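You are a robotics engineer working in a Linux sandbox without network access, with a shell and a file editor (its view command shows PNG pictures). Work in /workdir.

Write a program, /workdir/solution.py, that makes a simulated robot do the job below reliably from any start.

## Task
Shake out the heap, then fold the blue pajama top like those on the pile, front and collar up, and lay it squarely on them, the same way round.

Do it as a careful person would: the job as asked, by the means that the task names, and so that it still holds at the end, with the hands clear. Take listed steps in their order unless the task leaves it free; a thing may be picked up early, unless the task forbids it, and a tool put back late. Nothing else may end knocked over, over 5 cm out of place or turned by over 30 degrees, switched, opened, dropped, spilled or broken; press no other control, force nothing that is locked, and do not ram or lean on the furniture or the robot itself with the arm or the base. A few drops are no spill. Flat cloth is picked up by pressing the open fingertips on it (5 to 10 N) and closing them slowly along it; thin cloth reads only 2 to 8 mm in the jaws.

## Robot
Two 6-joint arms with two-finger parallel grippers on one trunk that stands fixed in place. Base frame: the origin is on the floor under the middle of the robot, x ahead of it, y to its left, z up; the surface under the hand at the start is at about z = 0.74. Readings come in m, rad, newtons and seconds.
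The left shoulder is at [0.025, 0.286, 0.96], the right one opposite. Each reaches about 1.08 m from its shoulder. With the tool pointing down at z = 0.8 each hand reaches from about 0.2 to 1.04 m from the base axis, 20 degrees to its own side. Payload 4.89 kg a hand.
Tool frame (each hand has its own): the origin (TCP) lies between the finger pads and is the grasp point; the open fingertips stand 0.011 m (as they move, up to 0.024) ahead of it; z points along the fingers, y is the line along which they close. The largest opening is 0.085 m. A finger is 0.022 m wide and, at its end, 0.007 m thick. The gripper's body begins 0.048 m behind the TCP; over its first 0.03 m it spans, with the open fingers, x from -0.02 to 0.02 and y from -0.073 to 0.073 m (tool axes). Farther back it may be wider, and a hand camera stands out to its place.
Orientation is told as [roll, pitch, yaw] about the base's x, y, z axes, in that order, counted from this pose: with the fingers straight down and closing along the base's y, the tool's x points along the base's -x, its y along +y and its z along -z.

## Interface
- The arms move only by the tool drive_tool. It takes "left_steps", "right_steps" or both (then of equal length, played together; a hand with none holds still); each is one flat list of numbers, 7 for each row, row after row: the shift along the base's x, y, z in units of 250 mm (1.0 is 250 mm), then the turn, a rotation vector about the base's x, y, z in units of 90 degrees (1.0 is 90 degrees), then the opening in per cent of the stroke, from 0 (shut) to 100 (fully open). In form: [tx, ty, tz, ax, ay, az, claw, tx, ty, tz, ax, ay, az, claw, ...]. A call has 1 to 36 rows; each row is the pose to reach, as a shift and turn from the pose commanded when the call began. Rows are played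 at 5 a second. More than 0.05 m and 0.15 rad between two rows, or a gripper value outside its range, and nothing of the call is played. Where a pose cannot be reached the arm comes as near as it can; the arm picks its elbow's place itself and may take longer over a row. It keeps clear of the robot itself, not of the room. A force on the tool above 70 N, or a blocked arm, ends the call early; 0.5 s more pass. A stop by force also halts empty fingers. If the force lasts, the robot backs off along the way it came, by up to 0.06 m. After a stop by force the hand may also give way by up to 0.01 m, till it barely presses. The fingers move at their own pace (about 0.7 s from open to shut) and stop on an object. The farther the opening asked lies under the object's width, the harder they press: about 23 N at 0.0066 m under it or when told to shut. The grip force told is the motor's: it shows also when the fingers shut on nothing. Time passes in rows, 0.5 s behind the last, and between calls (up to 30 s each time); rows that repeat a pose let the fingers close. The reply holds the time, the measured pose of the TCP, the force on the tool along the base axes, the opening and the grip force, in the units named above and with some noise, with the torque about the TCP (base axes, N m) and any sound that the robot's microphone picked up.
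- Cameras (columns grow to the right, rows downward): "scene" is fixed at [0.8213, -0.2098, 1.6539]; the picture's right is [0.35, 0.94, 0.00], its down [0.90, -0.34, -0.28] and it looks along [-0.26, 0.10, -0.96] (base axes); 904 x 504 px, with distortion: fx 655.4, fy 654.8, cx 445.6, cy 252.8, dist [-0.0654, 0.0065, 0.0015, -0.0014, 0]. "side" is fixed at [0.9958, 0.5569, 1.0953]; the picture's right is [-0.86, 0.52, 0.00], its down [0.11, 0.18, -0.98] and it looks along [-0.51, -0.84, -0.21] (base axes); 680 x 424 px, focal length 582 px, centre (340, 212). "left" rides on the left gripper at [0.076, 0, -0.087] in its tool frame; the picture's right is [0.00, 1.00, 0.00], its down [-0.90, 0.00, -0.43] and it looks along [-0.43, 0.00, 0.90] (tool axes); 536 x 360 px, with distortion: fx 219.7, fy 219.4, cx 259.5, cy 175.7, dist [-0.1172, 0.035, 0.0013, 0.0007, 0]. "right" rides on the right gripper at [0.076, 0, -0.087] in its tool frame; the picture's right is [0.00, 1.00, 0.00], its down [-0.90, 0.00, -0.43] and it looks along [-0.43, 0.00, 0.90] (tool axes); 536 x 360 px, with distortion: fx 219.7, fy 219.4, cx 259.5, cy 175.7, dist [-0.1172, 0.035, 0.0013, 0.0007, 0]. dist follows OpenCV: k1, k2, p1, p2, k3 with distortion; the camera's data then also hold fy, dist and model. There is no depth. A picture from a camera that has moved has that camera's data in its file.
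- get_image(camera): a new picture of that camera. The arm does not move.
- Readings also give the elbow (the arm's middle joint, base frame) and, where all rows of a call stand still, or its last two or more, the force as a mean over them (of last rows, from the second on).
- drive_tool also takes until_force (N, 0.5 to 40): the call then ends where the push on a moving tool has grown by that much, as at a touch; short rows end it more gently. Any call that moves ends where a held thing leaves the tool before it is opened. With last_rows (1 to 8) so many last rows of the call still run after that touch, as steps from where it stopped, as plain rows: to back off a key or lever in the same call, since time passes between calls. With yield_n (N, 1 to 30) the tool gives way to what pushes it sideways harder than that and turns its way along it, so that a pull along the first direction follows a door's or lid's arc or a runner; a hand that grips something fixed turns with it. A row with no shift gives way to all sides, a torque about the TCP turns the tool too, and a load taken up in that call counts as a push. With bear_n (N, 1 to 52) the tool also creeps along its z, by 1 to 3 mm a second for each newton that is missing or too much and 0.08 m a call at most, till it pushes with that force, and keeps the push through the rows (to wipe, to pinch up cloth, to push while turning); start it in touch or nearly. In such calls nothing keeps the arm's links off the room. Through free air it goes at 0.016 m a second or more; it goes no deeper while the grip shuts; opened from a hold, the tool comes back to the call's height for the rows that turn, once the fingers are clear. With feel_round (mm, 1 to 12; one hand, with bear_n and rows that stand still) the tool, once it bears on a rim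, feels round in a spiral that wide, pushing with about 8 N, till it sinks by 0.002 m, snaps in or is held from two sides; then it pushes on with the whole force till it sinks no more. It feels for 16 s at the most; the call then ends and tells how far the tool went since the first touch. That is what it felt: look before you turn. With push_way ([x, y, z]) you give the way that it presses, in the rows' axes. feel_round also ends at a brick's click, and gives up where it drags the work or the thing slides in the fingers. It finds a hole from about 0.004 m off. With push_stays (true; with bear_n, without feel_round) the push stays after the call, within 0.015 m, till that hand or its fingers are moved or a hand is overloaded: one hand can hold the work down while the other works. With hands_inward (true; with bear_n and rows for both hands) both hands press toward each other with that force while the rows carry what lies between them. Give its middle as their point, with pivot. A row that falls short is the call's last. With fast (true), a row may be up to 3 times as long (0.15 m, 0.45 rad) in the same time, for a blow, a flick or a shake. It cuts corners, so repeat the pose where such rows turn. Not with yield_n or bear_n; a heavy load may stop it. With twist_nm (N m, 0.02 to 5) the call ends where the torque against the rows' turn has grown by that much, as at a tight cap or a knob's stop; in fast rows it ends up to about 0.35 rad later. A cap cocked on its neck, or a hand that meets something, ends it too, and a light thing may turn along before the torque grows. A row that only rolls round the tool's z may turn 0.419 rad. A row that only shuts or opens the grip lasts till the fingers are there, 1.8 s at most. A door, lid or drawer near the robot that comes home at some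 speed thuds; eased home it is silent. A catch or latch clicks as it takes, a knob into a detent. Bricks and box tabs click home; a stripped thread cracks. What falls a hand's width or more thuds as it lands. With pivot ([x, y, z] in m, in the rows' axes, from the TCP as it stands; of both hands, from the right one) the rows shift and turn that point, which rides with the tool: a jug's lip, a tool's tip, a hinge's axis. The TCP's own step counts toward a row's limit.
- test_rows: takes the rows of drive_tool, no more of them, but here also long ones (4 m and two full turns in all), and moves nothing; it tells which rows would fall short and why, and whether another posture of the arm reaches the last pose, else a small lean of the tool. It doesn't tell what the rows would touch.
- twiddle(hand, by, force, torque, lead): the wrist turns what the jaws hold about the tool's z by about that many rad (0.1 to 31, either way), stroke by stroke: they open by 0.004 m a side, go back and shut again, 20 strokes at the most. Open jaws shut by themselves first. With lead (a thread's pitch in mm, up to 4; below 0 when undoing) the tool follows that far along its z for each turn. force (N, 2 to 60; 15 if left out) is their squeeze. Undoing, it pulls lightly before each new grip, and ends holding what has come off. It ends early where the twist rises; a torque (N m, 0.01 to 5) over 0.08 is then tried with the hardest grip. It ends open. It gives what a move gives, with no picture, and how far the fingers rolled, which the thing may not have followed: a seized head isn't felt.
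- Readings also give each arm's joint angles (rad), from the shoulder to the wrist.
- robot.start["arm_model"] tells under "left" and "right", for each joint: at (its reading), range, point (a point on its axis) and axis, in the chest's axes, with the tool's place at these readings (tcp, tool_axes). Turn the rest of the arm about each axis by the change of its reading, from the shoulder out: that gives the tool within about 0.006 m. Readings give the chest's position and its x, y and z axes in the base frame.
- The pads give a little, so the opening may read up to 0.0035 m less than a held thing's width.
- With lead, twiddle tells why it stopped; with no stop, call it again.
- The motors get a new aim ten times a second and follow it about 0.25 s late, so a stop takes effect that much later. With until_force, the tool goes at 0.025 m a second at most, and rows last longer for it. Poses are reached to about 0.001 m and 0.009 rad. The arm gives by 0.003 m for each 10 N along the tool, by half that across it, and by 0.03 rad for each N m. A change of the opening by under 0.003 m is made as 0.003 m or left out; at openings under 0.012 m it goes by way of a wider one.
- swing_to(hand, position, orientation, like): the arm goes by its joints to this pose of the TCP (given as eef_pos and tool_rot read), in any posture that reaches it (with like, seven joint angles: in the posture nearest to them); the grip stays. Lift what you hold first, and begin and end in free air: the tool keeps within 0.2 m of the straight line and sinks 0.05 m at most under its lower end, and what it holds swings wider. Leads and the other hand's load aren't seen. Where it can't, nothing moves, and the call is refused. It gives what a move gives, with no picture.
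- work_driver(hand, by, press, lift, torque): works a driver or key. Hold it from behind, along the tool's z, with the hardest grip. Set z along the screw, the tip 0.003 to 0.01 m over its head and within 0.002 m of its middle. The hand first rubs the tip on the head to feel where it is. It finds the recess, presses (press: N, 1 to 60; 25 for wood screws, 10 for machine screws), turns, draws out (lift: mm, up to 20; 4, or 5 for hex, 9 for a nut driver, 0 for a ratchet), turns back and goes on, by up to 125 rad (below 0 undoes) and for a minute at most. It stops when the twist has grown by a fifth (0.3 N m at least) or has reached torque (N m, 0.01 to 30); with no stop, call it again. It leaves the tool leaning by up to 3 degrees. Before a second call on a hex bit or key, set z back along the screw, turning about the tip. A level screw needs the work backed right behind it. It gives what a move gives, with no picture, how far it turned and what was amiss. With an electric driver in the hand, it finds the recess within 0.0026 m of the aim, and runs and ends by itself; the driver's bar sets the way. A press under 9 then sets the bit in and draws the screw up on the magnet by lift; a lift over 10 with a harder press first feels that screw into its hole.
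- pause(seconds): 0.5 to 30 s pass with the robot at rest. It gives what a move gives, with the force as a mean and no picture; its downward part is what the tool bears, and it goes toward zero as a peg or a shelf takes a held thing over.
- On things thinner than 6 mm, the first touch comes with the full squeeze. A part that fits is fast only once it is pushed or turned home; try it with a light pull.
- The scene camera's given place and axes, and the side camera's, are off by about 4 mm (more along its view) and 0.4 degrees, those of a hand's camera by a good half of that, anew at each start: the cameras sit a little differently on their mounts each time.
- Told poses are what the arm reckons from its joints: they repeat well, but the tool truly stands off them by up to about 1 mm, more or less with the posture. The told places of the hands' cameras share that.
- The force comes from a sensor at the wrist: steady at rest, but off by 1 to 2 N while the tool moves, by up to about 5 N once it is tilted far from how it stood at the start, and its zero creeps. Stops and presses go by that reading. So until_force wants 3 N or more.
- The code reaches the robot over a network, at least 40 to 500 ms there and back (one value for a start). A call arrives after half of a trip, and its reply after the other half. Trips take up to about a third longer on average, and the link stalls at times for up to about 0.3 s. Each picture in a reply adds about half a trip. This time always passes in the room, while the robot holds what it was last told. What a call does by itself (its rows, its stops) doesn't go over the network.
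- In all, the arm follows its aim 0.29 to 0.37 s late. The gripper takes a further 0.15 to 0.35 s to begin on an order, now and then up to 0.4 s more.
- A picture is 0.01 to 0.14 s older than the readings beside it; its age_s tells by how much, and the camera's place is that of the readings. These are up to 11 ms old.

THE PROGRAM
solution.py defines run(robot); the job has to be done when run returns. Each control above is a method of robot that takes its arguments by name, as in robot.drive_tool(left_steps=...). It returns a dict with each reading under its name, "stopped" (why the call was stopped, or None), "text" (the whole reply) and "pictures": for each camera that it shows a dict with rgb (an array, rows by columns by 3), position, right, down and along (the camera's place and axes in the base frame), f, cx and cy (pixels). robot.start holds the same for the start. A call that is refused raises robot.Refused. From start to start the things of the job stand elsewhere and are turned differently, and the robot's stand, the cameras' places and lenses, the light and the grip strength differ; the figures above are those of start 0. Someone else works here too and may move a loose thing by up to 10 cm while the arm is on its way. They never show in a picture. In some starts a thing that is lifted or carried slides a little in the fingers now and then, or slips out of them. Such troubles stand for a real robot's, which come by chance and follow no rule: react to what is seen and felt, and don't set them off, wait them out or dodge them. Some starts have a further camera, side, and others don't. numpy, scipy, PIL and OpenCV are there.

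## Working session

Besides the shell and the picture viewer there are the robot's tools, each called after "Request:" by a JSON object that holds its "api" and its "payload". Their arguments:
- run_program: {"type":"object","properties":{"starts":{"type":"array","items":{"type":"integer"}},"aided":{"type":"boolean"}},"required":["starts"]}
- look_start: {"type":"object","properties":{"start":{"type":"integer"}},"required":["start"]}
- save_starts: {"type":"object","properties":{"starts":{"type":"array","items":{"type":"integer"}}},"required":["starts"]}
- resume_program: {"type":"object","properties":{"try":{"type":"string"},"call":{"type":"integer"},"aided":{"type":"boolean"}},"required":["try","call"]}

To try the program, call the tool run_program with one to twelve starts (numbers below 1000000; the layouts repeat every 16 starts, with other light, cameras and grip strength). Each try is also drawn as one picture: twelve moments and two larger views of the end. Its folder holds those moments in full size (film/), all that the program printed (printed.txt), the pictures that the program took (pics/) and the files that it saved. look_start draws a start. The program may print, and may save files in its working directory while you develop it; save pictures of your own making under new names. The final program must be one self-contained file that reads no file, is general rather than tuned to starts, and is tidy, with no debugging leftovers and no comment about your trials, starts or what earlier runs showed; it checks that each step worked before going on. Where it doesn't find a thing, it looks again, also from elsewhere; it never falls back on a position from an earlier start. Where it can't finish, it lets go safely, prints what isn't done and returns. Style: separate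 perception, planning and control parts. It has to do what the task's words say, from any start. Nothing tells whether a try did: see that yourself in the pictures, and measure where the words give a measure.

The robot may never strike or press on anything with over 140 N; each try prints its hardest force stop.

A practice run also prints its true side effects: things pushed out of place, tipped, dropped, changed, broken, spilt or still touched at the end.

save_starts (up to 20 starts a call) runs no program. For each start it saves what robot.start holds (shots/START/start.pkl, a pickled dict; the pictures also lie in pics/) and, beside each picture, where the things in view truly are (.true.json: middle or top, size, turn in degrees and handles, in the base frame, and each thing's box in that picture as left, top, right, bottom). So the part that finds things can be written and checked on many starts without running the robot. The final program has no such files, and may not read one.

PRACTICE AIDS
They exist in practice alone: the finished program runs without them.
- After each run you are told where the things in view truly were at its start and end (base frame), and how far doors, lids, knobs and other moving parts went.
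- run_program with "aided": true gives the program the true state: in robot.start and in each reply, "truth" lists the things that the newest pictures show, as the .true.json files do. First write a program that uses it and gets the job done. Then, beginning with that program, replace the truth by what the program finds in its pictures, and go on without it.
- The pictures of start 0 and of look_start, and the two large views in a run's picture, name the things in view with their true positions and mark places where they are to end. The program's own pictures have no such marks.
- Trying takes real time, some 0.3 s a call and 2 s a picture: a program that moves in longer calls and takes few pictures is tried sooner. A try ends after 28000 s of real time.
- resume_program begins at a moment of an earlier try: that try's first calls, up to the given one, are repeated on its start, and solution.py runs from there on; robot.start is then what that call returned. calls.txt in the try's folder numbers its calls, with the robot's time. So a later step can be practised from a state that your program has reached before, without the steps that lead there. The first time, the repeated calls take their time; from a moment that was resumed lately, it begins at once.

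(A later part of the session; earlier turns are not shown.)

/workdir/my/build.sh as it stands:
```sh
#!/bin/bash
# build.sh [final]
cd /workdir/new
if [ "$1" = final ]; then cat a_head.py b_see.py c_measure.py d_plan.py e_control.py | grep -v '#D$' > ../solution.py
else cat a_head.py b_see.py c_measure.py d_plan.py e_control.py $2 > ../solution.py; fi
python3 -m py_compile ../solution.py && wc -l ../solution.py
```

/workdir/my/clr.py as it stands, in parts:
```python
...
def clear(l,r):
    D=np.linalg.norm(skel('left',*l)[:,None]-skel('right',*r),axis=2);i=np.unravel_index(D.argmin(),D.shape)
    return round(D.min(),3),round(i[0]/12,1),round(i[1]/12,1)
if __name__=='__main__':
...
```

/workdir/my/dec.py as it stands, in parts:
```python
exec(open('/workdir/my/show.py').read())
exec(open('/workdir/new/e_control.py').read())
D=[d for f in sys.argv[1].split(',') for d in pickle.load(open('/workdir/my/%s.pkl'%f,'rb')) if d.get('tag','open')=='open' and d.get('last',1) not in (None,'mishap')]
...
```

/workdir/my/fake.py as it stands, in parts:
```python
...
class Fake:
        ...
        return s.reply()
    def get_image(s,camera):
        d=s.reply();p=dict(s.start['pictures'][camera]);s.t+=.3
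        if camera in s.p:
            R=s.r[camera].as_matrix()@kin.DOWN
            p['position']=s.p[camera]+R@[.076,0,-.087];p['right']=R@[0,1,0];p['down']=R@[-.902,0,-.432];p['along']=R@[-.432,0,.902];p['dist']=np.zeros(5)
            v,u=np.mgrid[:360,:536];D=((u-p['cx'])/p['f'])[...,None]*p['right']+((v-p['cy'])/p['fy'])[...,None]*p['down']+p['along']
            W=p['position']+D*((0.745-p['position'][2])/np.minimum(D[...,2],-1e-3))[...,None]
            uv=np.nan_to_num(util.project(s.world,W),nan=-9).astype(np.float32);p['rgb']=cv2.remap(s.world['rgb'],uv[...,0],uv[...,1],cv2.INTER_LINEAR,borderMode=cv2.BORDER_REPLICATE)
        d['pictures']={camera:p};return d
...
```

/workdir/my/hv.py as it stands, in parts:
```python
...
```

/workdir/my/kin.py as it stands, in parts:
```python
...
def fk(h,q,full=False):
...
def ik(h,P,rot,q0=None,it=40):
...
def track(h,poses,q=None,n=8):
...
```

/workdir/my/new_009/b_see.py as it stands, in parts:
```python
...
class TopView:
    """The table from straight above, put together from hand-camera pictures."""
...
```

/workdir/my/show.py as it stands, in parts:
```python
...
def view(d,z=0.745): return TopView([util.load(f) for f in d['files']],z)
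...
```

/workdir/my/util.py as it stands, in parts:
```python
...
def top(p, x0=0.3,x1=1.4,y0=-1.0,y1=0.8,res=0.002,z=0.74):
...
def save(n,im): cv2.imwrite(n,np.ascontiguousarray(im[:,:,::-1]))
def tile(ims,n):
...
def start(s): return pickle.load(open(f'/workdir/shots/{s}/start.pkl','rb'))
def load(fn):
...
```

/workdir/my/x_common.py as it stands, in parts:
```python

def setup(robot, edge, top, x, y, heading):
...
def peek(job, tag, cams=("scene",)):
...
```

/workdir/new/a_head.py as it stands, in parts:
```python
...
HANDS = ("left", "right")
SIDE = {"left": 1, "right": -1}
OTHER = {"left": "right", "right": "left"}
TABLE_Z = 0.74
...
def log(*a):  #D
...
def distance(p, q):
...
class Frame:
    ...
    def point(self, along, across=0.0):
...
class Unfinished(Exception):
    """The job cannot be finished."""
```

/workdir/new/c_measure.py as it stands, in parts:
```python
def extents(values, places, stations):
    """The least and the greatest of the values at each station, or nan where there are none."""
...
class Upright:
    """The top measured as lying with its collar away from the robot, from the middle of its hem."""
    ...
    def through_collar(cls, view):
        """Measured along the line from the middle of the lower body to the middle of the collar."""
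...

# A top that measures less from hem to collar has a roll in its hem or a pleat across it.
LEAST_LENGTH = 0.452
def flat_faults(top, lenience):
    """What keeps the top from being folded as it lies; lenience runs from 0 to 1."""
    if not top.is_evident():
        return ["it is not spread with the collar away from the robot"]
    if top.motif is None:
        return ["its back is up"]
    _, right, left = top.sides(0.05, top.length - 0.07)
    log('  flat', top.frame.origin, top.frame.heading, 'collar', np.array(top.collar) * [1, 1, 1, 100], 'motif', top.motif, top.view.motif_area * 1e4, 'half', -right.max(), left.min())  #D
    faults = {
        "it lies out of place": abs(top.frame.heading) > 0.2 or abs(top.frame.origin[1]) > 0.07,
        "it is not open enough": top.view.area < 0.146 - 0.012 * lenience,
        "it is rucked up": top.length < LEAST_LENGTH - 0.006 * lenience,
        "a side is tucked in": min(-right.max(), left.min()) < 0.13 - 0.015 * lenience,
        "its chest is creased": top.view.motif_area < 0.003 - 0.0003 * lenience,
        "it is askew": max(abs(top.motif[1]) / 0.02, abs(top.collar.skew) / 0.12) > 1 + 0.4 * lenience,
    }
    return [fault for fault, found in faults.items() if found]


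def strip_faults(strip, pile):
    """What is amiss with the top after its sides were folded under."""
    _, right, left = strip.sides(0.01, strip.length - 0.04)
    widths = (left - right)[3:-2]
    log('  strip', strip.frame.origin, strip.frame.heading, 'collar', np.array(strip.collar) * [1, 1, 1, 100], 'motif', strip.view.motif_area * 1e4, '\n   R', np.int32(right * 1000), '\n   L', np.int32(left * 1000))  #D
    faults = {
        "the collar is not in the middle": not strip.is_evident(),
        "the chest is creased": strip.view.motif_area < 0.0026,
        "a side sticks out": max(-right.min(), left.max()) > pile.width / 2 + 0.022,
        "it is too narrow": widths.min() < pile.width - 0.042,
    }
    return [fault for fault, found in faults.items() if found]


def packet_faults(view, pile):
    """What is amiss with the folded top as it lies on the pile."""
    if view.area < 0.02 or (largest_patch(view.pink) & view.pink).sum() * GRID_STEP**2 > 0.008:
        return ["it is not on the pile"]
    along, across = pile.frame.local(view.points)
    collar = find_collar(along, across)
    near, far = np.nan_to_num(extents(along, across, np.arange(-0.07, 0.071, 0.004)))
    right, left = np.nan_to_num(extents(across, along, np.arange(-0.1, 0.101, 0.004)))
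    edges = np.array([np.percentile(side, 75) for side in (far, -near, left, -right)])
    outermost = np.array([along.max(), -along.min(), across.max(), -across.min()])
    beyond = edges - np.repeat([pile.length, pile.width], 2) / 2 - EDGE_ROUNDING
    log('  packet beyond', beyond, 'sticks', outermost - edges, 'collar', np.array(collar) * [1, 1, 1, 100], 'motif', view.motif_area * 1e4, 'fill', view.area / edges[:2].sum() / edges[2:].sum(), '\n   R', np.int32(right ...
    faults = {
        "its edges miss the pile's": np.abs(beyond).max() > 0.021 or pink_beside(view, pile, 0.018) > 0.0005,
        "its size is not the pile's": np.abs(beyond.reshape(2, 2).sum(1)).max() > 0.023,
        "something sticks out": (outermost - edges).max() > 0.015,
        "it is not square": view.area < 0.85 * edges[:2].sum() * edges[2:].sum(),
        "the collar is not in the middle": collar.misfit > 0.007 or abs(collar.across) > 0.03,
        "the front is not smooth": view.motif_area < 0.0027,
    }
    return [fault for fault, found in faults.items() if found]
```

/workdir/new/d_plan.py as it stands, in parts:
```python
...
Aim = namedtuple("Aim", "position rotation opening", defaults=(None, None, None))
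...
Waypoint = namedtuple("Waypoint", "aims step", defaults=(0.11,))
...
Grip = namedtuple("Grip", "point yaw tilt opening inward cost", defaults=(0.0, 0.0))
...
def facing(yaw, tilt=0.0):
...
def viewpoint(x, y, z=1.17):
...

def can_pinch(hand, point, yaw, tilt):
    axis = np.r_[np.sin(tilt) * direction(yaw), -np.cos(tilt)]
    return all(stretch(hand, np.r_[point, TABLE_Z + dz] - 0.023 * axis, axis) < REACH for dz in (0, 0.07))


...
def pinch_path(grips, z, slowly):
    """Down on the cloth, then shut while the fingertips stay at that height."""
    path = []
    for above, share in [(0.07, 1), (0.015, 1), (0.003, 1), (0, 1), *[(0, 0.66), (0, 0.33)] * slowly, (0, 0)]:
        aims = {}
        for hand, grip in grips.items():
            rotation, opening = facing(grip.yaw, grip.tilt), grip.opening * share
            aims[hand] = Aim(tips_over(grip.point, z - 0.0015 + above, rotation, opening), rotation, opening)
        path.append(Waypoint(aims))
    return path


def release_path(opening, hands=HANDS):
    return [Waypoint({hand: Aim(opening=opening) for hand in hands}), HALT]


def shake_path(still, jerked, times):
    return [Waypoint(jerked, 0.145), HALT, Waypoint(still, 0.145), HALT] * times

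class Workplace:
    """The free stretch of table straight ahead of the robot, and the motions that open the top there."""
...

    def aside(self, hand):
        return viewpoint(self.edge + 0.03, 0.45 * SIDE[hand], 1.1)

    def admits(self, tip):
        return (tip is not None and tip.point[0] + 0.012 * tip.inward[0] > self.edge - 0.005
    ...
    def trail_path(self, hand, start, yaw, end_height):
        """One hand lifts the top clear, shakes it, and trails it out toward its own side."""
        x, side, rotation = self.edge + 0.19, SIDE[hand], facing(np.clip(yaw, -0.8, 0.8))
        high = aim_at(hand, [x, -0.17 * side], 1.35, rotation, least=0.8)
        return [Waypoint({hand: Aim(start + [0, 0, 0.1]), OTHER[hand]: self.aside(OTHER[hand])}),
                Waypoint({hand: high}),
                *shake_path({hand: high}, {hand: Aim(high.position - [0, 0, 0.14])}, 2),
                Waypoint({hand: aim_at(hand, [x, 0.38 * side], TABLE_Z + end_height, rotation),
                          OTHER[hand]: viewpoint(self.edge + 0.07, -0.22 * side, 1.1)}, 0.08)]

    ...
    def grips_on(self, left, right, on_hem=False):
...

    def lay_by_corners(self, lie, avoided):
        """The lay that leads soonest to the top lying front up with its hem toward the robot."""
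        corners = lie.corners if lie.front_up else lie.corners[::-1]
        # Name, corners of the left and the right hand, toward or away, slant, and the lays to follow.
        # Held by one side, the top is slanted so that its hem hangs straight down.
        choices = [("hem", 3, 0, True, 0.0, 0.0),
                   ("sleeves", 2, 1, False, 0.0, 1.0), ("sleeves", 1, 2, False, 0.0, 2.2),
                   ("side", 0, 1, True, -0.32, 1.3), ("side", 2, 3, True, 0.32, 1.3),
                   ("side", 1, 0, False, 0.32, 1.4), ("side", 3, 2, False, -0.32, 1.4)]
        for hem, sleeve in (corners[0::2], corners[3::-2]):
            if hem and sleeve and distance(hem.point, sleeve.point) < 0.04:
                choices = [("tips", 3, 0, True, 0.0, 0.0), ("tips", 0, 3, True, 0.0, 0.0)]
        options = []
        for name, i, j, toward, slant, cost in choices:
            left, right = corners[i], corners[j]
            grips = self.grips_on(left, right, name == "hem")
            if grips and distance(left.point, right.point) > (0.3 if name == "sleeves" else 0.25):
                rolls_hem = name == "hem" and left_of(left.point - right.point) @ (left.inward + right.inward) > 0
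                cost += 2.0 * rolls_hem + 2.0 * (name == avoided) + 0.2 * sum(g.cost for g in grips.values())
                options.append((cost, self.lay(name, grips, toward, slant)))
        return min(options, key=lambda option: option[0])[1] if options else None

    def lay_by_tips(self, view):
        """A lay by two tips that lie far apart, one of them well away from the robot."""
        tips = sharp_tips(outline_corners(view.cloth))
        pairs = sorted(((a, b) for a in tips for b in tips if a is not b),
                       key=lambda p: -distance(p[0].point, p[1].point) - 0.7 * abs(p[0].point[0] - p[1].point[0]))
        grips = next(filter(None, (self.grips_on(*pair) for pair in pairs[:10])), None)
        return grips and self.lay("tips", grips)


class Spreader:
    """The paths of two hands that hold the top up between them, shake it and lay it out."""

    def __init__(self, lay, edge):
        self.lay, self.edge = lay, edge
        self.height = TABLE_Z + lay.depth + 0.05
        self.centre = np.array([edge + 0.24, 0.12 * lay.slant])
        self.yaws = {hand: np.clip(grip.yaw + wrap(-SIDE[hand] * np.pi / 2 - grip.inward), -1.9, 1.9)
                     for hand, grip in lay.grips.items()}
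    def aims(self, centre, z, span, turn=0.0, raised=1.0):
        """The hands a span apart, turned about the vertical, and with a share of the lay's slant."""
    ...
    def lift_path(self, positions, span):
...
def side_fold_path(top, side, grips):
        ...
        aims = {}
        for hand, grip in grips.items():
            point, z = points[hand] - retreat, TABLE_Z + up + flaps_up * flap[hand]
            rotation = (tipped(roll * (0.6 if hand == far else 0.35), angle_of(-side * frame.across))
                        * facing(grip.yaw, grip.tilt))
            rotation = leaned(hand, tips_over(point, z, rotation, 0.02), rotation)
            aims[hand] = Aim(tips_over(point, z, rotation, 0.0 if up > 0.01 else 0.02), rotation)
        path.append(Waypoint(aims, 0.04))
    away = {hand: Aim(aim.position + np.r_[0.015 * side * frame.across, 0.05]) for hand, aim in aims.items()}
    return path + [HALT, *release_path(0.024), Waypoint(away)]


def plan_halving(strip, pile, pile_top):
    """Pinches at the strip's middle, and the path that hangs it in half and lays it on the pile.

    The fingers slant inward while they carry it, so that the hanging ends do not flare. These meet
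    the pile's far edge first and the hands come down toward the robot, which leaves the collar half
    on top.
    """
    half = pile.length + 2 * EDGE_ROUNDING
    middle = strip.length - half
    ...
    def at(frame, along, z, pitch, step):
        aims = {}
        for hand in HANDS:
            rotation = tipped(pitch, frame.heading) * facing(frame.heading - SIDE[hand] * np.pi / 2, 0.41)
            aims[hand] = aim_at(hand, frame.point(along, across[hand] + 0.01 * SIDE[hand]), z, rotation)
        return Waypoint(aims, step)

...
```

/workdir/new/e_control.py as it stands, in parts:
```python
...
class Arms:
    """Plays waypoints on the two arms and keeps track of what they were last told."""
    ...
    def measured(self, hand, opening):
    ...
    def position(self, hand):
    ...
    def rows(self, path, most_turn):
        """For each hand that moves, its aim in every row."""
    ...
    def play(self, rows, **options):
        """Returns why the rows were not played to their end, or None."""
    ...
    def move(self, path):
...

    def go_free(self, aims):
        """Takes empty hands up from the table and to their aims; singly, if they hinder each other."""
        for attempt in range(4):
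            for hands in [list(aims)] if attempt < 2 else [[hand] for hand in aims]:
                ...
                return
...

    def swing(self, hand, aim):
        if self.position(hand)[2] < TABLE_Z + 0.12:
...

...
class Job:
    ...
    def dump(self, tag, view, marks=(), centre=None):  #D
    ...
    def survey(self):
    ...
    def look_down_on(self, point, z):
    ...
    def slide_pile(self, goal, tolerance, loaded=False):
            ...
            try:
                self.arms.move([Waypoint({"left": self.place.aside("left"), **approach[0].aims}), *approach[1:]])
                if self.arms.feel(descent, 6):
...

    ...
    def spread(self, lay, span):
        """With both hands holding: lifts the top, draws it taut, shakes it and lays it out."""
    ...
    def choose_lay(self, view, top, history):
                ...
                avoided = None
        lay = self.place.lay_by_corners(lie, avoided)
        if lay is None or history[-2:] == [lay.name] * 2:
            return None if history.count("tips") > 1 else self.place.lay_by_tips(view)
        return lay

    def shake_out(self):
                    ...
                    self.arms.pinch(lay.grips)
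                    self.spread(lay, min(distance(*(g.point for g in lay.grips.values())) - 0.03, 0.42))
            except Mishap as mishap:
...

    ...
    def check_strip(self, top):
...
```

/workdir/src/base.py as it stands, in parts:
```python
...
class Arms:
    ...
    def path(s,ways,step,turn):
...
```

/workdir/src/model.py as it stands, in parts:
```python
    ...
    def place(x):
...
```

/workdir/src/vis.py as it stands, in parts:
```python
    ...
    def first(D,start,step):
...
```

```bash
cd /workdir/runs; ls 018_start37/pics | head -8; cat ../my/pv.py; cat ../my/util.py | head -60; grep -n -B4 "chest is creased" 018_start37/log.txt 018_start43/log.txt | grep -v "^--" | cut -c1-170
```

```text
000_left.json
000_left.png
000_right.json
000_right.png
000_scene.json
000_scene.png
000_side.json
000_side.png
import sys,glob,os
from util import *
# pv.py rundir pattern crop(x0,y0,x1,y1) scale cols
ims=[]
for f in sorted(sum([glob.glob(f'/workdir/runs/{sys.argv[1]}/{p}.png') for p in sys.argv[2].split(',')],[])):
    im=cv2.imread(f)[:,:,::-1]
    if sys.argv[3]!='-':
        x0,y0,x1,y1=map(int,sys.argv[3].split(',')); im=im[y0:y1,x0:x1]
    sc=float(sys.argv[4]); im=cv2.resize(im,None,fx=sc,fy=sc,interpolation=cv2.INTER_AREA if sc<1 else cv2.INTER_CUBIC)
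    cv2.putText(im,os.path.basename(f)[:-4],(2,12),0,0.45,(255,255,255),1);ims.append(im)
h=max(i.shape[0] for i in ims);w=max(i.shape[1] for i in ims)
ims=[np.pad(i,((0,h-i.shape[0]),(0,w-i.shape[1]),(0,0))) for i in ims]
out=tile(ims,int(sys.argv[5]));save('/workdir/my/m0.png',out);print(out.shape)
import numpy as np, cv2, pickle, json
def project(p, P):
    d = np.asarray(P,float)-np.asarray(p['position'])
    z = d@np.asarray(p['along']); z=np.where(z>1e-3,z,np.nan)
    x = d@np.asarray(p['right'])/z; y = d@np.asarray(p['down'])/z
    k = p.get('dist')
    if k is not None:
        r2=x*x+y*y
        r2=np.where(r2<3.5,r2,np.nan)
        s=1+k[0]*r2+k[1]*r2*r2+k[4]*r2**3
        x,y = x*s+2*k[2]*x*y+k[3]*(r2+2*x*x), y*s+k[2]*(r2+2*y*y)+2*k[3]*x*y
    return np.stack([p['f']*x+p['cx'], p.get('fy',p['f'])*y+p['cy']],-1)
def top(p, x0=0.3,x1=1.4,y0=-1.0,y1=0.8,res=0.002,z=0.74):
    # rows: x increasing downward, cols: y increasing right (as seen in scene cam)
    X,Y=np.meshgrid(np.arange(x0,x1,res),np.arange(y0,y1,res),indexing='ij')
    uv=project(p,np.stack([X,Y,np.full_like(X,z)],-1)).astype(np.float32)
    uv=np.nan_to_num(uv,nan=-10)
    return cv2.remap(p['rgb'],uv[...,0],uv[...,1],cv2.INTER_CUBIC)
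def grid(im,x0,y0,res,step=0.1,col=(255,255,0)):
    im=im.copy();h,w=im.shape[:2]
    for x in np.arange(np.ceil(x0/step)*step,x0+h*res,step):
        r=int(round((x-x0)/res)); cv2.putText(im,'%.1f'%x,(0,r),0,0.4,col,1)
        for y in np.arange(np.ceil(y0/step)*step,y0+w*res,step):
            c=int(round((y-y0)/res)); cv2.circle(im,(c,r),1,col,-1)
    for y in np.arange(np.ceil(y0/step)*step,y0+w*res,step):
        c=int(round((y-y0)/res)); cv2.putText(im,'%.1f'%y,(c-10,10),0,0.35,col,1)
    return im
def save(n,im): cv2.imwrite(n,np.ascontiguousarray(im[:,:,::-1]))
def tile(ims,n):
    h=max(i.shape[0] for i in ims);w=max(i.shape[1] for i in ims)
    ims=[np.pad(i,((0,h-i.shape[0]),(0,w-i.shape[1]),(0,0))) for i in ims]
    ims=list(ims)+[ims[0]*0]*(-len(ims)%n)
    return np.vstack([np.hstack(ims[i:i+n]) for i in range(0,len(ims),n)])
def start(s): return pickle.load(open(f'/workdir/shots/{s}/start.pkl','rb'))
def load(fn):
    p=json.load(open(fn[:-4]+'.json')); p['rgb']=cv2.imread(fn)[:,:,::-1].copy()
    for k in ['position','right','down','along']: p[k]=np.array(p[k])
    return p
018_start37/log.txt-55-  edge [-77, -102, -103, -102, -100, -99, -98, -97, -97, -98, -97, -97, -96, -97, -98, -96, -97, -96, -97, -95, -96, -95, -94, -94, -93, -94, -93, 
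018_start37/log.txt-56-  strip [0.521, -0.004] -0.103 collar [0.47, 0.008, -0.04, 0.103] motif 23.84 
018_start37/log.txt-57-   R [-85, -96, -97, -96, -95, -94, -93, -94, -93, -94, -93, -94, -94, -94, -95, -94, -94, -93, -94, -93, -94, -94, -92, -93, -92, -93, -92, -93, -
018_start37/log.txt-58-   L [91, 92, 91, 92, 91, 92, 91, 92, 91, 92, 93, 92, 93, 94, 93, 95, 94, 95, 94, 95, 94, 95, 96, 95, 96, 95, 94, 95, 94, 95, 94, 93, 92, 93, 92, 9
018_start37/log.txt:59:  MISHAP the chest is creased
018_start37/log.txt-60-  flat [0.523, -0.006] -0.088 collar [0.468, -0.0, -0.011, 0.092] motif [0.303, 0.018] 23.72 half 0.092 0.089
018_start37/log.txt-61-v13 open #61 t=173 cpu 5 area 0.088 
018_start37/log.txt:62:  -> hang ['it is not open enough', 'a side is tucked in', 'its chest is creased']
018_start37/log.txt-211-  taut #203 t=609 l p[0.7598, 0.1479, 1.2401] F[0.9, -0.5, -0.7] gap 0.0044| r p[0.7592, -0.1489, 1.2395] F[0.4, 0.8, 1.7] gap 0.0029|
018_start37/log.txt-212-  flat [0.536, 0.011] -0.168 collar [0.435, -0.0, 0.103, 0.329] motif [0.262, 0.096] 16.16 half 0.078 0.126
018_start37/log.txt-213-  lie 0.867 True [[0.56, -0.15], [0.94, -0.13], None, [0.53, 0.11]]
018_start37/log.txt-214-v42 open #207 t=618 cpu 15 area 0.108 
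018_start37/log.txt:215:  -> ('hem', True) ['it is not open enough', 'it is rucked up', 'a side is tucked in', 'its chest is creased', 'it is askew']
018_start43/log.txt-50-  edge [-73, -100, -100, -101, -100, -100, -99, -98, -97, -97, -96, -97, -95, -96, -95, -96, -94, -95, -94, -94, -95, -94, -94, -93, -94, -94, -93,
018_start43/log.txt-51-  strip [0.534, 0.015] -0.101 collar [0.473, 0.004, -0.09, 0.125] motif 23.6 
018_start43/log.txt-52-   R [-75, -90, -90, -91, -91, -91, -90, -89, -88, -89, -88, -89, -88, -89, -88, -89, -88, -89, -90, -89, -90, -90, -90, -91, -90, -91, -90, -91, -
018_start43/log.txt-53-   L [86, 87, 88, 87, 88, 89, 90, 89, 91, 90, 90, 90, 89, 90, 90, 90, 88, 89, 88, 89, 88, 87, 88, 87, 87, 86, 87, 88, 89, 92, 93, 94, 93, 94, 95, 9
018_start43/log.txt:54:  MISHAP the chest is creased
018_start43/log.txt-55-  drift left 0.002
018_start43/log.txt-56-  drift right 0.002
018_start43/log.txt-57-  flat [0.534, 0.014] -0.092 collar [0.473, -0.0, -0.091, 0.106] motif [0.305, 0.006] 24.08 half 0.088 0.085
018_start43/log.txt-58-v11 open #52 t=136 cpu 4 area 0.087 
018_start43/log.txt:59:  -> hang ['it is not open enough', 'a side is tucked in', 'its chest is creased']
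```

```bash
cd /workdir; ls runs/018_start37/pics | sed -n 9,30p | tr '\n' ' '; grep -n "get_image" runs/018_start37/calls.txt | head -12 | tr '\n' ';'; cat > my/rv.py <<'EOF'
# views of a run, rebuilt from its pictures
import sys,os,re,glob
sys.path.insert(0,'/workdir/my');sys.path.insert(0,'/workdir');os.makedirs('/tmp/fk',exist_ok=True);os.chdir('/tmp/fk')
import numpy as np,cv2,util,solution as S
def pic(d,call):
    calls=[l.split() for l in open(f'/workdir/runs/{d}/calls.txt') if l[0].isdigit()]
    ims=[int(c[0]) for c in calls if c[-1]=='get_image']
    fs=[f for f in sorted(glob.glob(f'/workdir/runs/{d}/pics/*.png')) if not os.path.basename(f).startswith('000_')]
    assert len(fs)==len(ims),(len(fs),len(ims))
    return util.load(fs[ims.index(call)])
def events(d,tag):
    out=[]
    for l in open(f'/workdir/runs/{d}/log.txt'):
        m=re.match(r'v(\d+) (\w+) #(\d+)',l)
        if m and m[2] in tag: out.append((m[2],int(m[3])))
    return out
EOF
cat > my/t1.py <<'EOF'
from rv import *
ims=[]
for s in range(32,44):
    d='018_start%d'%s;row=[]
    E=events(d,['flat','side','strip'])
    for i,(tag,c) in enumerate(E):
        if tag=='side' and i+1<len(E) and E[i+1][0]=='side': continue
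        P=[pic(d,c-1),pic(d,c)];z=0.745 if tag=='flat' else 0.755
        V=[S.TopView(P,0.745)]+[S.TopView([p],z) for p in P]
        row.append('%s%d %s'%(tag,c,[round(v.motif_area*1e4) for v in V]))
        if tag=='side' and V[0].motif_area<0.0027:
            for v in V: ims.append(cv2.resize(np.clip(v.image[60:340,400:560],0,255).astype(np.uint8),None,fx=1.7,fy=1.7))
    print(s,*row)
util.save('/workdir/my/m0.png',util.tile(ims,6))
EOF
cd my; python3 t1.py
```

```text
002_left.json 002_left.png 003_right.json 003_right.png 009_right.json 009_right.png 011_left.json 011_left.png 012_right.json 012_right.png 017_left.json 017_left.png 021_right.json 021_right.png 025_left.json 025_left.png 033_left.json 033_left.png 034_right.json 034_right.png 043_left.json 043_left.png 2:2 3.0 s get_image;3:3 3.3 s get_image;7:7 12.2 s get_image;9:9 14.8 s get_image;10:10 15.2 s get_image;13:13 28.2 s get_image;16:16 39.6 s get_image;19:19 51.4 s get_image;25:25 72.8 s get_image;26:26 73.1 s get_image;32:32 95.1 s get_image;33:33 95.4 s get_image;32 flat37 [34, 32, 35] side47 [31, 31, 32] strip57 [30, 31, 32]
33 flat100 [37, 34, 35] side110 [35, 32, 32] strip120 [35, 33, 32]
34 flat44 [32, 32, 30] side54 [29, 30, 31] strip69 [29, 30, 31]
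35 flat30 [32, 32, 33]
36 flat73 [35, 35, 35] side83 [32, 33, 31] strip98 [34, 34, 33]
37 flat47 [31, 35, 36] side57 [24, 33, 29] flat121 [32, 33, 33] side131 [35, 35, 35] strip146 [35, 36, 36] flat255 [34, 36, 36] side265 [36, 37, 36] strip275 [36, 37, 37]
38 flat111 [31, 32, 32] side121 [26, 33, 29] strip136 [27, 33, 28]
39 flat37 [33, 35, 35] side47 [31, 34, 35] strip62 [32, 35, 36]
40 flat76 [34, 35, 34] side86 [36, 36, 33] strip106 [37, 37, 34] flat283 [32, 34, 33] side293 [30, 35, 32] strip303 [29, 36, 33]
41 flat49 [32, 33, 34] side59 [28, 33, 32] strip74 [28, 33, 33]
42 flat40 [36, 35, 36] side50 [37, 36, 34] strip65 [37, 36, 35]
43 flat37 [31, 35, 34] side48 [24, 34, 31] flat86 [34, 36, 34] side101 [30, 37, 35] strip116 [27, 37, 36]
```

```bash
cd /workdir; cp -r new my/new_018; python3 - <<'EOF'
def sub(f,a,b):
    s=open('new/'+f).read();assert s.count(a)==1,(f,a,s.count(a));open('new/'+f,'w').write(s.replace(a,b))
sub('c_measure.py','''# A top that measures less from hem''','''def motif_shown(view):
    """The motif's area in the picture that shows most of it; a seam between pictures can cut it."""
    return max(TopView([picture], TABLE_Z + 0.01).motif_area for picture in view.pictures)


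# A top that measures less from hem''')
sub('c_measure.py','"its chest is creased": top.view.motif_area < 0.003 -','"its chest is creased": motif_shown(top.view) < 0.003 -')
sub('c_measure.py','"the chest is creased": strip.view.motif_area < 0.0026','"the chest is creased": motif_shown(strip.view) < 0.0027')
sub('c_measure.py','''    near, far = np.nan_to_num(extents(along, across, np.arange(-0.07, 0.071, 0.004)))
    right, left = np.nan_to_num(extents(across, along, np.arange(-0.1, 0.101, 0.004)))
    edges = np.array([np.percentile(side, 75) for side in (far, -near, left, -right)])
''','''    stations = np.arange(-0.1, 0.101, 0.004)
    near, far = np.nan_to_num(extents(along, across, stations))
    right, left = np.nan_to_num(extents(across, along, stations))
    edges = np.array([np.percentile(side, 80) for side in (far, -near, left, -right)])
''')
sub('c_measure.py','abs(top.frame.origin[1]) > 0.07','abs(top.frame.origin[1]) > 0.045')

sub('d_plan.py','''def can_pinch(hand''','''def parked(hand):
    return viewpoint(0.56, 0.45 * SIDE[hand], 1.1)


def can_pinch(hand''')
sub('d_plan.py','''    def aside(self, hand):
        return viewpoint(self.edge + 0.03, 0.45 * SIDE[hand], 1.1)

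''','')
sub('d_plan.py','''        path.append(Waypoint(aims))
    return path

''','''        path.append(Waypoint(aims))
    near, *far = sorted(grips, key=lambda hand: grips[hand].point[0])
    if far and grips[far[0]].point[0] - grips[near].point[0] > 0.1:
        # The nearer hand comes in last and low, under the other arm.
        above = path[0].aims
        waiting = above[near]._replace(position=above[near].position + [0, 0.14 * SIDE[near], 0.03])
        path.insert(0, Waypoint({**above, near: waiting}))
    return path

''')
sub('d_plan.py','OTHER[hand]: self.aside(OTHER[hand])','OTHER[hand]: parked(OTHER[hand])')
sub('d_plan.py','''    def lay_by_corners(self, lie, avoided):
        """The lay that leads soonest to the top lying front up with its hem toward the robot."""''','''    def lays_by_corners(self, lie, avoided):
        """Lays, first those that lead soonest to the top lying front up with its hem toward the robot."""''')
sub('d_plan.py','''        return min(options, key=lambda option: option[0])[1] if options else None

    def lay_by_tips(self, view):
        """A lay by two tips''','''        return [lay for _, lay in sorted(options, key=lambda option: option[0])]

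    def lays_by_tips(self, view):
        """Lays by two tips''')
sub('d_plan.py','''        grips = next(filter(None, (self.grips_on(*pair) for pair in pairs[:10])), None)
        return grips and self.lay("tips", grips)
''','''        return (self.lay("tips", grips) for pair in pairs[:10] for grips in [self.grips_on(*pair)] if grips)
''')
sub('d_plan.py','''    away = {hand: Aim(aim.position + np.r_[0.015 * side * frame.across, 0.05]) for hand, aim in aims.items()}
''','''    away = {hand: Aim(aim.position + np.r_[0.015 * side * frame.across, 0.05]) for hand, aim in aims.items()}
    # Upright, the nearer hand has room to rise beside the other arm.
    away[near] = away[near]._replace(rotation=facing(grips[near].yaw, grips[near].tilt))
''')
sub('d_plan.py','np.pi / 2, 0.41)','np.pi / 2, CARRYING_TILT)')
sub('d_plan.py','def plan_halving(','CARRYING_TILT = 0.28\n\n\ndef plan_halving(')

s=open('new/e_control.py').read()
s=s.replace('self.place.aside(','parked(').replace('place.aside(','parked(')
a=s.index('    def go_free(');b=s.index('    def swing(')
s=s[:a]+'''    def keep_clear(self, path):
        """Whether the arms could follow a path without meeting each other."""
        steps = {hand + "_steps": self.steps(hand, aims[:36]) for hand, aims in self.rows(path, 0.29).items()}
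        try:
            text = self.robot.test_rows(**steps)["text"]  #D
            self.calls += 1  #D
            log('  vet', text[:300].replace('\\n', ' / '))  #D
            return "other arm" not in text  #D
            return "other arm" not in self.robot.test_rows(**steps)["text"]
        except self.robot.Refused:
            log('  vet REFUSED')  #D
            return True

    def go_free(self, aims):
        """Takes empty hands up from the table and to their aims; if they are hindered, parts them first."""
        for attempt in range(4):
            rise = {hand: Aim(np.maximum(self.position(hand), [-np.inf, -np.inf, TABLE_Z + 0.14])) for hand in aims}
            if not self.play(self.rows([Waypoint(rise), Waypoint(aims)], 0.29), fast=True):
                for hand, aim in aims.items():
                    if distance(aim.position, self.reading[hand + "_eef_pos"]) > 0.0015:
                        log('  drift', hand, distance(aim.position, self.reading[hand + "_eef_pos"]))  #D
                        self.aims[hand] = self.measured(hand, aim.opening)
                return
            # The nearer hand may be under the other arm, so it leaves first.
            for hand in sorted(HANDS, key=lambda hand: self.position(hand)[0]):
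                if self.play(self.rows([Waypoint({hand: parked(hand)})], 0.29), fast=True) and attempt:
                    self.swing(hand, parked(hand))
        raise Unfinished("an arm is blocked")

'''+s[b:]
open('new/e_control.py','w').write(s)
sub('e_control.py','''        lay = self.place.lay_by_corners(lie, avoided)
        if lay is None or history[-2:] == [lay.name] * 2:
            return None if history.count("tips") > 1 else self.place.lay_by_tips(view)
        return lay
''','''        lay = self.first_playable(self.place.lays_by_corners(lie, avoided))
        if lay is None or history[-2:] == [lay.name] * 2:
            return None if history.count("tips") > 1 else self.first_playable(self.place.lays_by_tips(view))
        return lay

    def first_playable(self, lays):
        for lay in lays:
            pinch = pinch_path(lay.grips, TABLE_Z, False)
            positions = {hand: aim.position for hand, aim in pinch[-1].aims.items()}
            if self.arms.keep_clear(pinch + Spreader(lay, self.place.edge).lift_path(positions, slack_span(lay))):
                return lay
        return None
''')
sub('e_control.py','self.spread(lay, min(distance(*(g.point for g in lay.grips.values())) - 0.03, 0.42))','self.spread(lay, slack_span(lay))')
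sub('d_plan.py','class Spreader:','''def slack_span(lay):
    """A distance between the hands at which the top is sure to hang slack between the pinches."""
    return min(distance(*(grip.point for grip in lay.grips.values())) - 0.03, 0.42)


class Spreader:''')

s=open('my/fake.py').read()
s=s.replace("    def get_image(s,camera):",'''    def test_rows(s,left_steps,right_steps):
        q=dict(s.q);least=9;n=0
        for l,r in zip(np.reshape(left_steps,(-1,7)),np.reshape(right_steps,(-1,7))):
            for h,row in(('left',l),('right',r)): q[h]=kin.ik(h,s.p[h]+row[:3]*.25,Rot.from_rotvec(row[3:6]*np.pi/2)*s.r[h],q[h],it=20)[0]
            c=kin.clearance(q);n+=1
            if c<least: least,at=c,n
        print('   vet',n,'rows, least %.3f at'%least,at)
        return {'text':'meet the other arm' if least<0.1 else 'ok'}
    def get_image(s,camera):''')
open('my/fake.py','w').write(s)
open('my/kin.py','a').write('''def clearance(q):
    P=[]
    for h in q:
        p,A,pts,ax=fk(h,q[h],True);e=pts[2]+ax[2]*((pts[4]-pts[2])@ax[2])*0.95
        pts=np.vstack([e,pts[4],pts[5],p-0.1*A[:,2]]);P.append(np.vstack([np.linspace(a,b,14) for a,b in zip(pts,pts[1:])]))
    return np.linalg.norm(P[0][:,None]-P[1],axis=2).min()
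''')
s=open('my/dry.py').read()
a=s.index("                P=[]");b=s.index("            return r")
s=s[:a]+"                s.clear=min(s.clear,kin.clearance(s.f.q))\n"+s[b:]
open('my/dry.py','w').write(s)
EOF
my/build.sh; cat > my/t2.py <<'EOF'
from clr import *
import fake
def c(l,r): return round(kin.clearance({h:kin.track(h,[(np.array(a[0]),a[1])])[-1][0] for h,a in zip(S.HANDS,(l,r))}),3)
L=E(-0.614,-0.204,0.101)
print([c(([.95,.124+dy,.78+dz],L),([.55,.133+dy,.78+dz],E(roll,0,-.04))) for dz,roll,dy in[(0,-.35,.055),(.05,-.35,.02),(.05,-.2,.09),(0,-.35,0),(.05,-.35,0),(.05,0,0),(.1,0,0),(0,-.25,0)]])
for l,r in[(([0.614,-0.147],-1.255,0),([0.924,-0.139],-1.099,.35)),(([0.681,-0.176],.932,0),([1.002,-.244],-.853,.55)),(([0.642,-0.114],-1.133,0),([0.974,-.117],-.697,.55))]:
    g={'left':S.Grip(np.array(l[0]),l[1],l[2],.035,0),'right':S.Grip(np.array(r[0]),r[1],r[2],.035,3)}
    f=fake.Fake(0);A=S.Arms(f);A.go_free({h:S.viewpoint(.61,.13*S.SIDE[h]) for h in S.HANDS})
    P=S.pinch_path(g,.74,False);A.keep_clear(P[1:]);A.keep_clear(P)
    W=S.Workplace(.52,None);lay=W.lay('side',g,False,.32)
    A.keep_clear(P+S.Spreader(lay,.52).lift_path({h:a.position for h,a in P[-1].aims.items()},S.slack_span(lay)))
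EOF
cd my; python3 t2.py; python3 dry.py ox 0 4
```

```text
1427 ../solution.py
[np.float64(0.127), np.float64(0.127), np.float64(0.136), np.float64(0.142), np.float64(0.132), np.float64(0.182), np.float64(0.172), np.float64(0.161)]
   vet 9 rows, least 0.059 at 5
   vet 11 rows, least 0.059 at 7
   vet 22 rows, least 0.059 at 7
   vet 9 rows, least 0.045 at 5
   vet 11 rows, least 0.045 at 7
   vet 20 rows, least 0.045 at 7
   vet 9 rows, least 0.032 at 5
   vet 11 rows, least 0.032 at 7
   vet 22 rows, least 0.032 at 7
== 0 0.518 [ 0.73589778 -0.62538171] (0.22833369672298431, 0.20301246643066406) 7.3
hang 30.300000000000004
   vet 15 rows, least 0.268 at 1
0 1 ('hem', True, 0.0, [array([0.56, 0.14]), array([ 0.56, -0.15])]) 11 clear 0.29
   vet 22 rows, least 0.191 at 7
0 0 ('side', False, 0.32, [array([0.87, 0.24]), array([0.56, 0.15])]) 13 clear 0.21
   vet 23 rows, least 0.100 at 8
1.57 1 ('hem', True, 0.0, [array([ 0.63, -0.22]), array([ 0.92, -0.22])]) 12 clear 0.12
   vet 23 rows, least 0.098 at 8
   vet 15 rows, least 0.275 at 1
-1.57 1 ('side', True, -0.32, [array([0.63, 0.22]), array([ 0.54, -0.1 ])]) 12 clear 0.32
   vet 22 rows, least 0.094 at 7
   vet 15 rows, least 0.275 at 1
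1.57 0 ('side', False, 0.32, [array([0.54, 0.09]), array([ 0.63, -0.22])]) 12 clear 0.32
   vet 15 rows, least 0.308 at 1
3.14 1 ('sleeves', False, 0.0, [array([0.68, 0.24]), array([ 0.68, -0.24])]) 12 clear 0.37
   vet 15 rows, least 0.308 at 1
3.14 0 ('sleeves', False, 0.0, [array([0.68, 0.24]), array([ 0.68, -0.24])]) 12 clear 0.37
   vet 18 rows, least 0.310 at 1
0.6 1 ('sleeves', False, 0.0, [array([0.72, 0.25]), array([ 0.99, -0.15])]) 12 clear 0.33
   vet 22 rows, least 0.226 at 14
2.4 1 ('side', True, 0.32, [array([ 0.54, -0.12]), array([ 0.84, -0.26])]) 13 clear 0.24
side 175.80000000000004 clear 0.13 [np.float64(0.3), np.float64(0.0)]
side 186.50000000000009 clear 0.13 [np.float64(0.3), np.float64(0.0)]
   push [ 1.    0.38 -0.23] -> [ 0.704 -0.244] 0.0 lean 0.10
['it is not on the pile'] 221.40000000000018 clear 0.17
   push [-1.    0.38  0.23] -> [ 0.748 -0.624] 0.23 lean 0.10
end 234.6000000000002 12.113860672
== 4 0.5680000000000001 [ 0.77478915 -0.29127154] (0.22897467017173767, 0.20310799777507782) 7.1
   push [-1.    0.18  0.  ] -> [ 0.815 -0.465] 0.16 lean 0.10
hang 38.60000000000001
   vet 15 rows, least 0.268 at 1
0 1 ('hem', True, 0.0, [array([0.61, 0.15]), array([ 0.61, -0.15])]) 10 clear 0.29
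   vet 22 rows, least 0.167 at 7
0 0 ('side', False, -0.32, [array([ 0.61, -0.15]), array([ 0.92, -0.24])]) 13 clear 0.18
   vet 23 rows, least 0.140 at 8
1.57 1 ('hem', True, 0.0, [array([ 0.68, -0.22]), array([ 0.97, -0.22])]) 12 clear 0.15
   vet 23 rows, least 0.144 at 8
-1.57 1 ('hem', True, 0.0, [array([0.98, 0.22]), array([0.68, 0.22])]) 12 clear 0.16
   vet 15 rows, least 0.276 at 1
1.57 0 ('side', False, 0.32, [array([0.59, 0.09]), array([ 0.68, -0.22])]) 12 clear 0.32
   vet 15 rows, least 0.308 at 1
3.14 1 ('sleeves', False, 0.0, [array([0.73, 0.24]), array([ 0.73, -0.24])]) 12 clear 0.37
   vet 15 rows, least 0.308 at 1
3.14 0 ('sleeves', False, 0.0, [array([0.73, 0.24]), array([ 0.73, -0.24])]) 12 clear 0.37
   vet 18 rows, least 0.316 at 1
0.6 1 ('sleeves', False, 0.0, [array([0.77, 0.25]), array([ 1.04, -0.15])]) 12 clear 0.37
   vet 22 rows, least 0.215 at 7
2.4 1 ('side', True, 0.32, [array([ 0.59, -0.12]), array([ 0.89, -0.26])]) 13 clear 0.23
side 184.90000000000006 clear 0.11 [np.float64(0.4), np.float64(0.0)]
side 195.4000000000001 clear 0.11 [np.float64(0.4), np.float64(0.0)]
   push [ 1.    0.22 -0.16] -> [ 0.797 -0.245] 0.0 lean 0.10
   push [2.   0.06 0.  ] -> [ 0.732 -0.245] 0.0 lean 0.00
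['it is not on the pile'] 235.40000000000018 clear 0.17
   push [0.   0.05 0.  ] -> [ 0.785 -0.245] 0.0 lean 0.10
   push [-1.    0.05  0.16] -> [ 0.788 -0.292] 0.16 lean 0.10
end 252.30000000000024 23.406984784
```

```bash
cd /workdir/my; sed -i 's/pts=np.vstack(\[e,pts\[4\],pts\[5\],p-0.1\*A\[:,2\]\])/pts=np.vstack([pts[1],e,pts[2:],p-0.1*A[:,2]])/' kin.py; python3 t2.py; python3 dry.py ox 0 | head -40
```

```text
[np.float64(0.147), np.float64(0.144), np.float64(0.151), np.float64(0.159), np.float64(0.15), np.float64(0.222), np.float64(0.215), np.float64(0.178)]
   vet 9 rows, least 0.122 at 3
   vet 11 rows, least 0.151 at 7
   vet 22 rows, least 0.151 at 7
   vet 9 rows, least 0.100 at 4
   vet 11 rows, least 0.142 at 11
   vet 20 rows, least 0.139 at 13
   vet 9 rows, least 0.094 at 4
   vet 11 rows, least 0.128 at 7
   vet 22 rows, least 0.128 at 7
== 0 0.518 [ 0.73589778 -0.62538171] (0.22833369672298431, 0.20301246643066406) 7.3
hang 30.300000000000004
   vet 15 rows, least 0.268 at 1
0 1 ('hem', True, 0.0, [array([0.56, 0.14]), array([ 0.56, -0.15])]) 11 clear 0.29
   vet 22 rows, least 0.237 at 7
0 0 ('side', False, 0.32, [array([0.87, 0.24]), array([0.56, 0.15])]) 13 clear 0.25
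   vet 23 rows, least 0.169 at 8
1.57 1 ('hem', True, 0.0, [array([ 0.63, -0.22]), array([ 0.92, -0.22])]) 12 clear 0.18
   vet 23 rows, least 0.166 at 8
-1.57 1 ('hem', True, 0.0, [array([0.93, 0.22]), array([0.63, 0.22])]) 12 clear 0.18
   vet 22 rows, least 0.156 at 7
1.57 0 ('sleeves', False, 0.0, [array([1.02, 0.09]), array([0.54, 0.09])]) 13 clear 0.16
   vet 15 rows, least 0.308 at 1
3.14 1 ('sleeves', False, 0.0, [array([0.68, 0.24]), array([ 0.68, -0.24])]) 12 clear 0.37
   vet 15 rows, least 0.308 at 1
3.14 0 ('sleeves', False, 0.0, [array([0.68, 0.24]), array([ 0.68, -0.24])]) 12 clear 0.37
   vet 18 rows, least 0.310 at 1
0.6 1 ('sleeves', False, 0.0, [array([0.72, 0.25]), array([ 0.99, -0.15])]) 12 clear 0.33
   vet 22 rows, least 0.249 at 15
2.4 1 ('side', True, 0.32, [array([ 0.54, -0.12]), array([ 0.84, -0.26])]) 13 clear 0.26
side 178.0000000000001 clear 0.20 [np.float64(0.3), np.float64(0.0)]
side 188.70000000000016 clear 0.19 [np.float64(0.3), np.float64(0.0)]
   push [ 1.    0.38 -0.23] -> [ 0.704 -0.244] 0.0 lean 0.10
['it is not on the pile'] 223.60000000000025 clear 0.17
   push [-1.    0.38  0.23] -> [ 0.748 -0.624] 0.23 lean 0.10
end 236.80000000000027 9.004933791
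```

```bash
cd /workdir; for s in 34 43 40; do grep -E "^edge|  box| strip #" runs/018_start$s/log.txt | cut -c1-90; echo; done; cat > my/x5.py <<'EOF'


def run(robot):
    global CARRYING_TILT
    CARRYING_TILT = TILT
    t = robot.start["time"]
    job = setup(robot, *min(CASES, key=lambda c: abs(c[0] - t))[1:])
    job.place.pile = job.place.pile
    view = job.survey()
    strip, pile = job.check_strip(Upright.through_collar(view)), job.place.pile
    grips, path = plan_halving(strip, pile, job.pile_top)
    job.arms.pinch(grips, slowly=True)
    job.arms.move(path[:3])
    peek(job, 'a', ('scene', 'side'))
    job.arms.move(path[3:10])
    peek(job, 'b', ('scene', 'side'))
    job.arms.move(path[10:])
    job.arms.go_free({"left": parked("left")})
    view = job.look_down_on(pile.frame.origin, job.pile_top + 0.012)
    job.dump('laid', view, centre=pile.frame.origin)
    log('RESULT', packet_faults(view, pile))
EOF
```

```text
edge 0.526 pile top 0.782
  box [0.759, -0.585] -0.464 0.225 0.201
  box [0.759, -0.585] -0.464 0.226 0.201
  box [0.822, -0.279] 0.051 0.225 0.203
  box [0.7, -0.285] 0.028 0.225 0.2
v15 strip #69 t=178 cpu 5 area 0.094 
  box [0.822, -0.272] 0.03 0.246 0.227
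  box [0.747, -0.569] -0.532 0.245 0.229

edge 0.522 pile top 0.782
  box [0.784, -0.542] -0.122 0.225 0.203
  box [0.783, -0.544] -0.108 0.225 0.202
  box [0.79, -0.261] 0.059 0.225 0.203
  box [0.707, -0.265] 0.053 0.225 0.203
v24 strip #116 t=314 cpu 8 area 0.09 
  box [0.781, -0.253] 0.07 0.24 0.213
  box [0.764, -0.532] -0.203 0.24 0.216
  box [0.775, -0.532] -0.186 0.24 0.215

edge 0.566 pile top 0.782
  box [0.885, -0.39] 0.197 0.227 0.204
  box [0.895, -0.46] 0.156 0.227 0.204
  box [0.894, -0.46] 0.142 0.227 0.204
  box [0.873, -0.257] 0.092 0.228 0.204
  box [0.712, -0.274] 0.083 0.228 0.204
  box [0.706, -0.254] 0.079 0.227 0.205
v22 strip #106 t=287 cpu 8 area 0.09 
  box [0.706, -0.254] 0.08 0.227 0.204
  box [0.71, -0.444] 0.0 0.228 0.208
  box [0.71, -0.447] 0.0 0.228 0.202
  box [0.7, -0.275] 0.1 0.228 0.204
v57 strip #303 t=858 cpu 23 area 0.091 
  box [0.851, -0.252] 0.165 0.242 0.22
  box [0.87, -0.383] 0.153 0.24 0.22
```

```bash
cd /workdir; cat > my/x5.py <<'EOF'

CASES = [(178, 0.526, 0.782, 0.7, -0.285, 0.028), (314, 0.522, 0.782, 0.707, -0.265, 0.053), (287, 0.566, 0.782, 0.706, -0.254, 0.079)]


def run(robot):
    t = robot.start["time"]
    job = setup(robot, *min(CASES, key=lambda c: abs(c[0] - t))[1:])
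    view = job.survey()
    strip, pile = job.check_strip(Upright.through_collar(view)), job.place.pile
    grips, path = plan_halving(strip, pile, job.pile_top)
    job.arms.pinch(grips, slowly=True)
    if PEEK:
        job.arms.move(path[:3])
        peek(job, 'a', ('scene', 'side'))
        job.arms.move(path[3:10])
        peek(job, 'b', ('scene', 'side'))
        job.arms.move(path[10:11])
        peek(job, 'c', ('scene', 'side'))
        job.arms.move(path[11:])
    else:
        job.arms.move(path)
    job.arms.go_free({"left": parked("left")})
    view = job.look_down_on(pile.frame.origin, job.pile_top + 0.012)
    job.dump('laid', view, centre=pile.frame.origin)
    log('RESULT', packet_faults(view, pile))
EOF
cat my/x_common.py my/x5.py > my/x.py; echo "PEEK=False; CARRYING_TILT=0.28" >> my/x.py; my/build.sh dev ../my/x.py
```

```text
1478 ../solution.py
```

Request:
{"api": "resume_program", "payload": {"try": "018_start34", "call": 69, "aided": true}}

```text
start 34: the program ran to its end; ended at 207 s after 9 calls; force stops 0; side effects: pj pile was pushed out of place; picture: runs/020_start34/film.png
truly, at the start (base frame, m): blue pajama top middle [0.738, -0.111, 0.772], its own corners (two of the hem, then the upper outer ends) [[0.674, -0.112, 0.741], [0.749, -0.111, 0.741], [0.834, -0.183, 0.741], [0.7, -0.186, 0.741]], the middle of its top edge [0.803, -0.21, 0.743], 18% lying open; folded pink pajama top middle [0.762, -0.584, 0.771], turned -118.0 degrees; folded green pajama top middle [0.757, -0.586, 0.75], turned -120.0 degrees
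truly, at the end (base frame, m): blue pajama top middle [0.699, -0.285, 0.794], its own corners (two of the hem, then the upper outer ends) [[0.818, -0.214, 0.795], [0.816, -0.347, 0.787], [0.761, -0.28, 0.793], [0.753, -0.245, 0.788]], the middle of its top edge [0.82, -0.286, 0.785], 29% lying open; folded pink pajama top middle [0.704, -0.284, 0.771], turned -88.0 degrees; folded green pajama top middle [0.711, -0.287, 0.75], turned -89.0 degrees
```

```bash
cd /workdir; ls runs | tail -3; cat runs/020_start34/log.txt | cut -c1-260; cd my; python3 hv.py 018_start34,020_start34 'v*laid*' 2
```

```text
018_start43
019_start35
020_start34
  strip [0.543, -0.001] -0.045 collar [0.474, -0.004, -0.129, 0.214] motif 28.68 
   R [-98, -98, -99, -99, -100, -100, -99, -99, -99, -98, -98, -97, -99, -98, -98, -97, -97, -98, -98, -98, -97, -97, -98, -98, -97, -97, -98, -98, -97, -99, -99, -98, -100, -99, -101, -100, -102, -101, -101, -101, -100, -102, -103] 
   L [95, 96, 96, 98, 97, 97, 98, 98, 99, 97, 98, 98, 99, 99, 99, 98, 98, 99, 99, 100, 98, 99, 99, 100, 98, 98, 99, 97, 98, 98, 97, 97, 98, 100, 100, 101, 101, 100, 100, 101, 99, 100, 100]
  pinch ('left', [0.781, 0.064, -1.616, 0.1]) ('right', [0.775, -0.086, 1.526, 0.1])
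  pinched #4 t=190 l p[0.781, 0.0654, 0.7692] F[-1.5, -1.9, 10.8] gap 0.0073| r p[0.775, -0.0887, 0.7691] F[0.6, 0.0, 8.9] gap 0.0077|
  drift left 0.002
v01 laid #9 t=206 cpu 3 area 0.052 ([[0.818, -0.214, 0.795], [0.816, -0.347, 0.787], [0.761, -0.28, 0.793], [0.753, -0.245, 0.788]], [0.82, -0.286, 0.785], 0.29, 0.817) ('pink', [0.704, -0.284, 0.771], -88.0) ('gree', [0.711, -0.287, 0.75], -89.0)
  packet beyond [0.004, -0.002, 0.008, 0.009] sticks [0.005, 0.001, 0.002, 0.007] collar [0.126, -0.004, -0.019, 0.304] motif 27.4 fill 0.924 
   R [-98, -98, -100, -101, -99, -101, -104, -106, -106, -109, -109, -111, -114, -116, -118, -121, -121] 
   L [103, 103, 103, 102, 104, 104, 105, 107, 109, 108, 112, 112, 113, 115, 117, 116, 116]
RESULT []
(340, 840, 3)
```

View /workdir/my/m0.png

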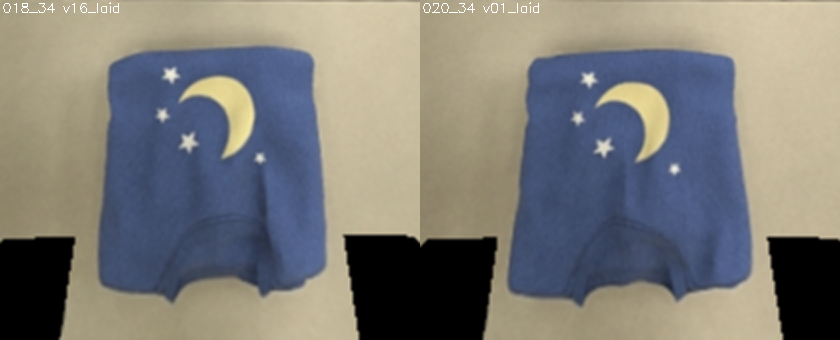

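```bash
cd /workdir; cat my/x_common.py my/x5.py > my/x.py; echo "PEEK=False; CARRYING_TILT=0.34" >> my/x.py; my/build.sh dev ../my/x.py
```

```text
1478 ../solution.py
```

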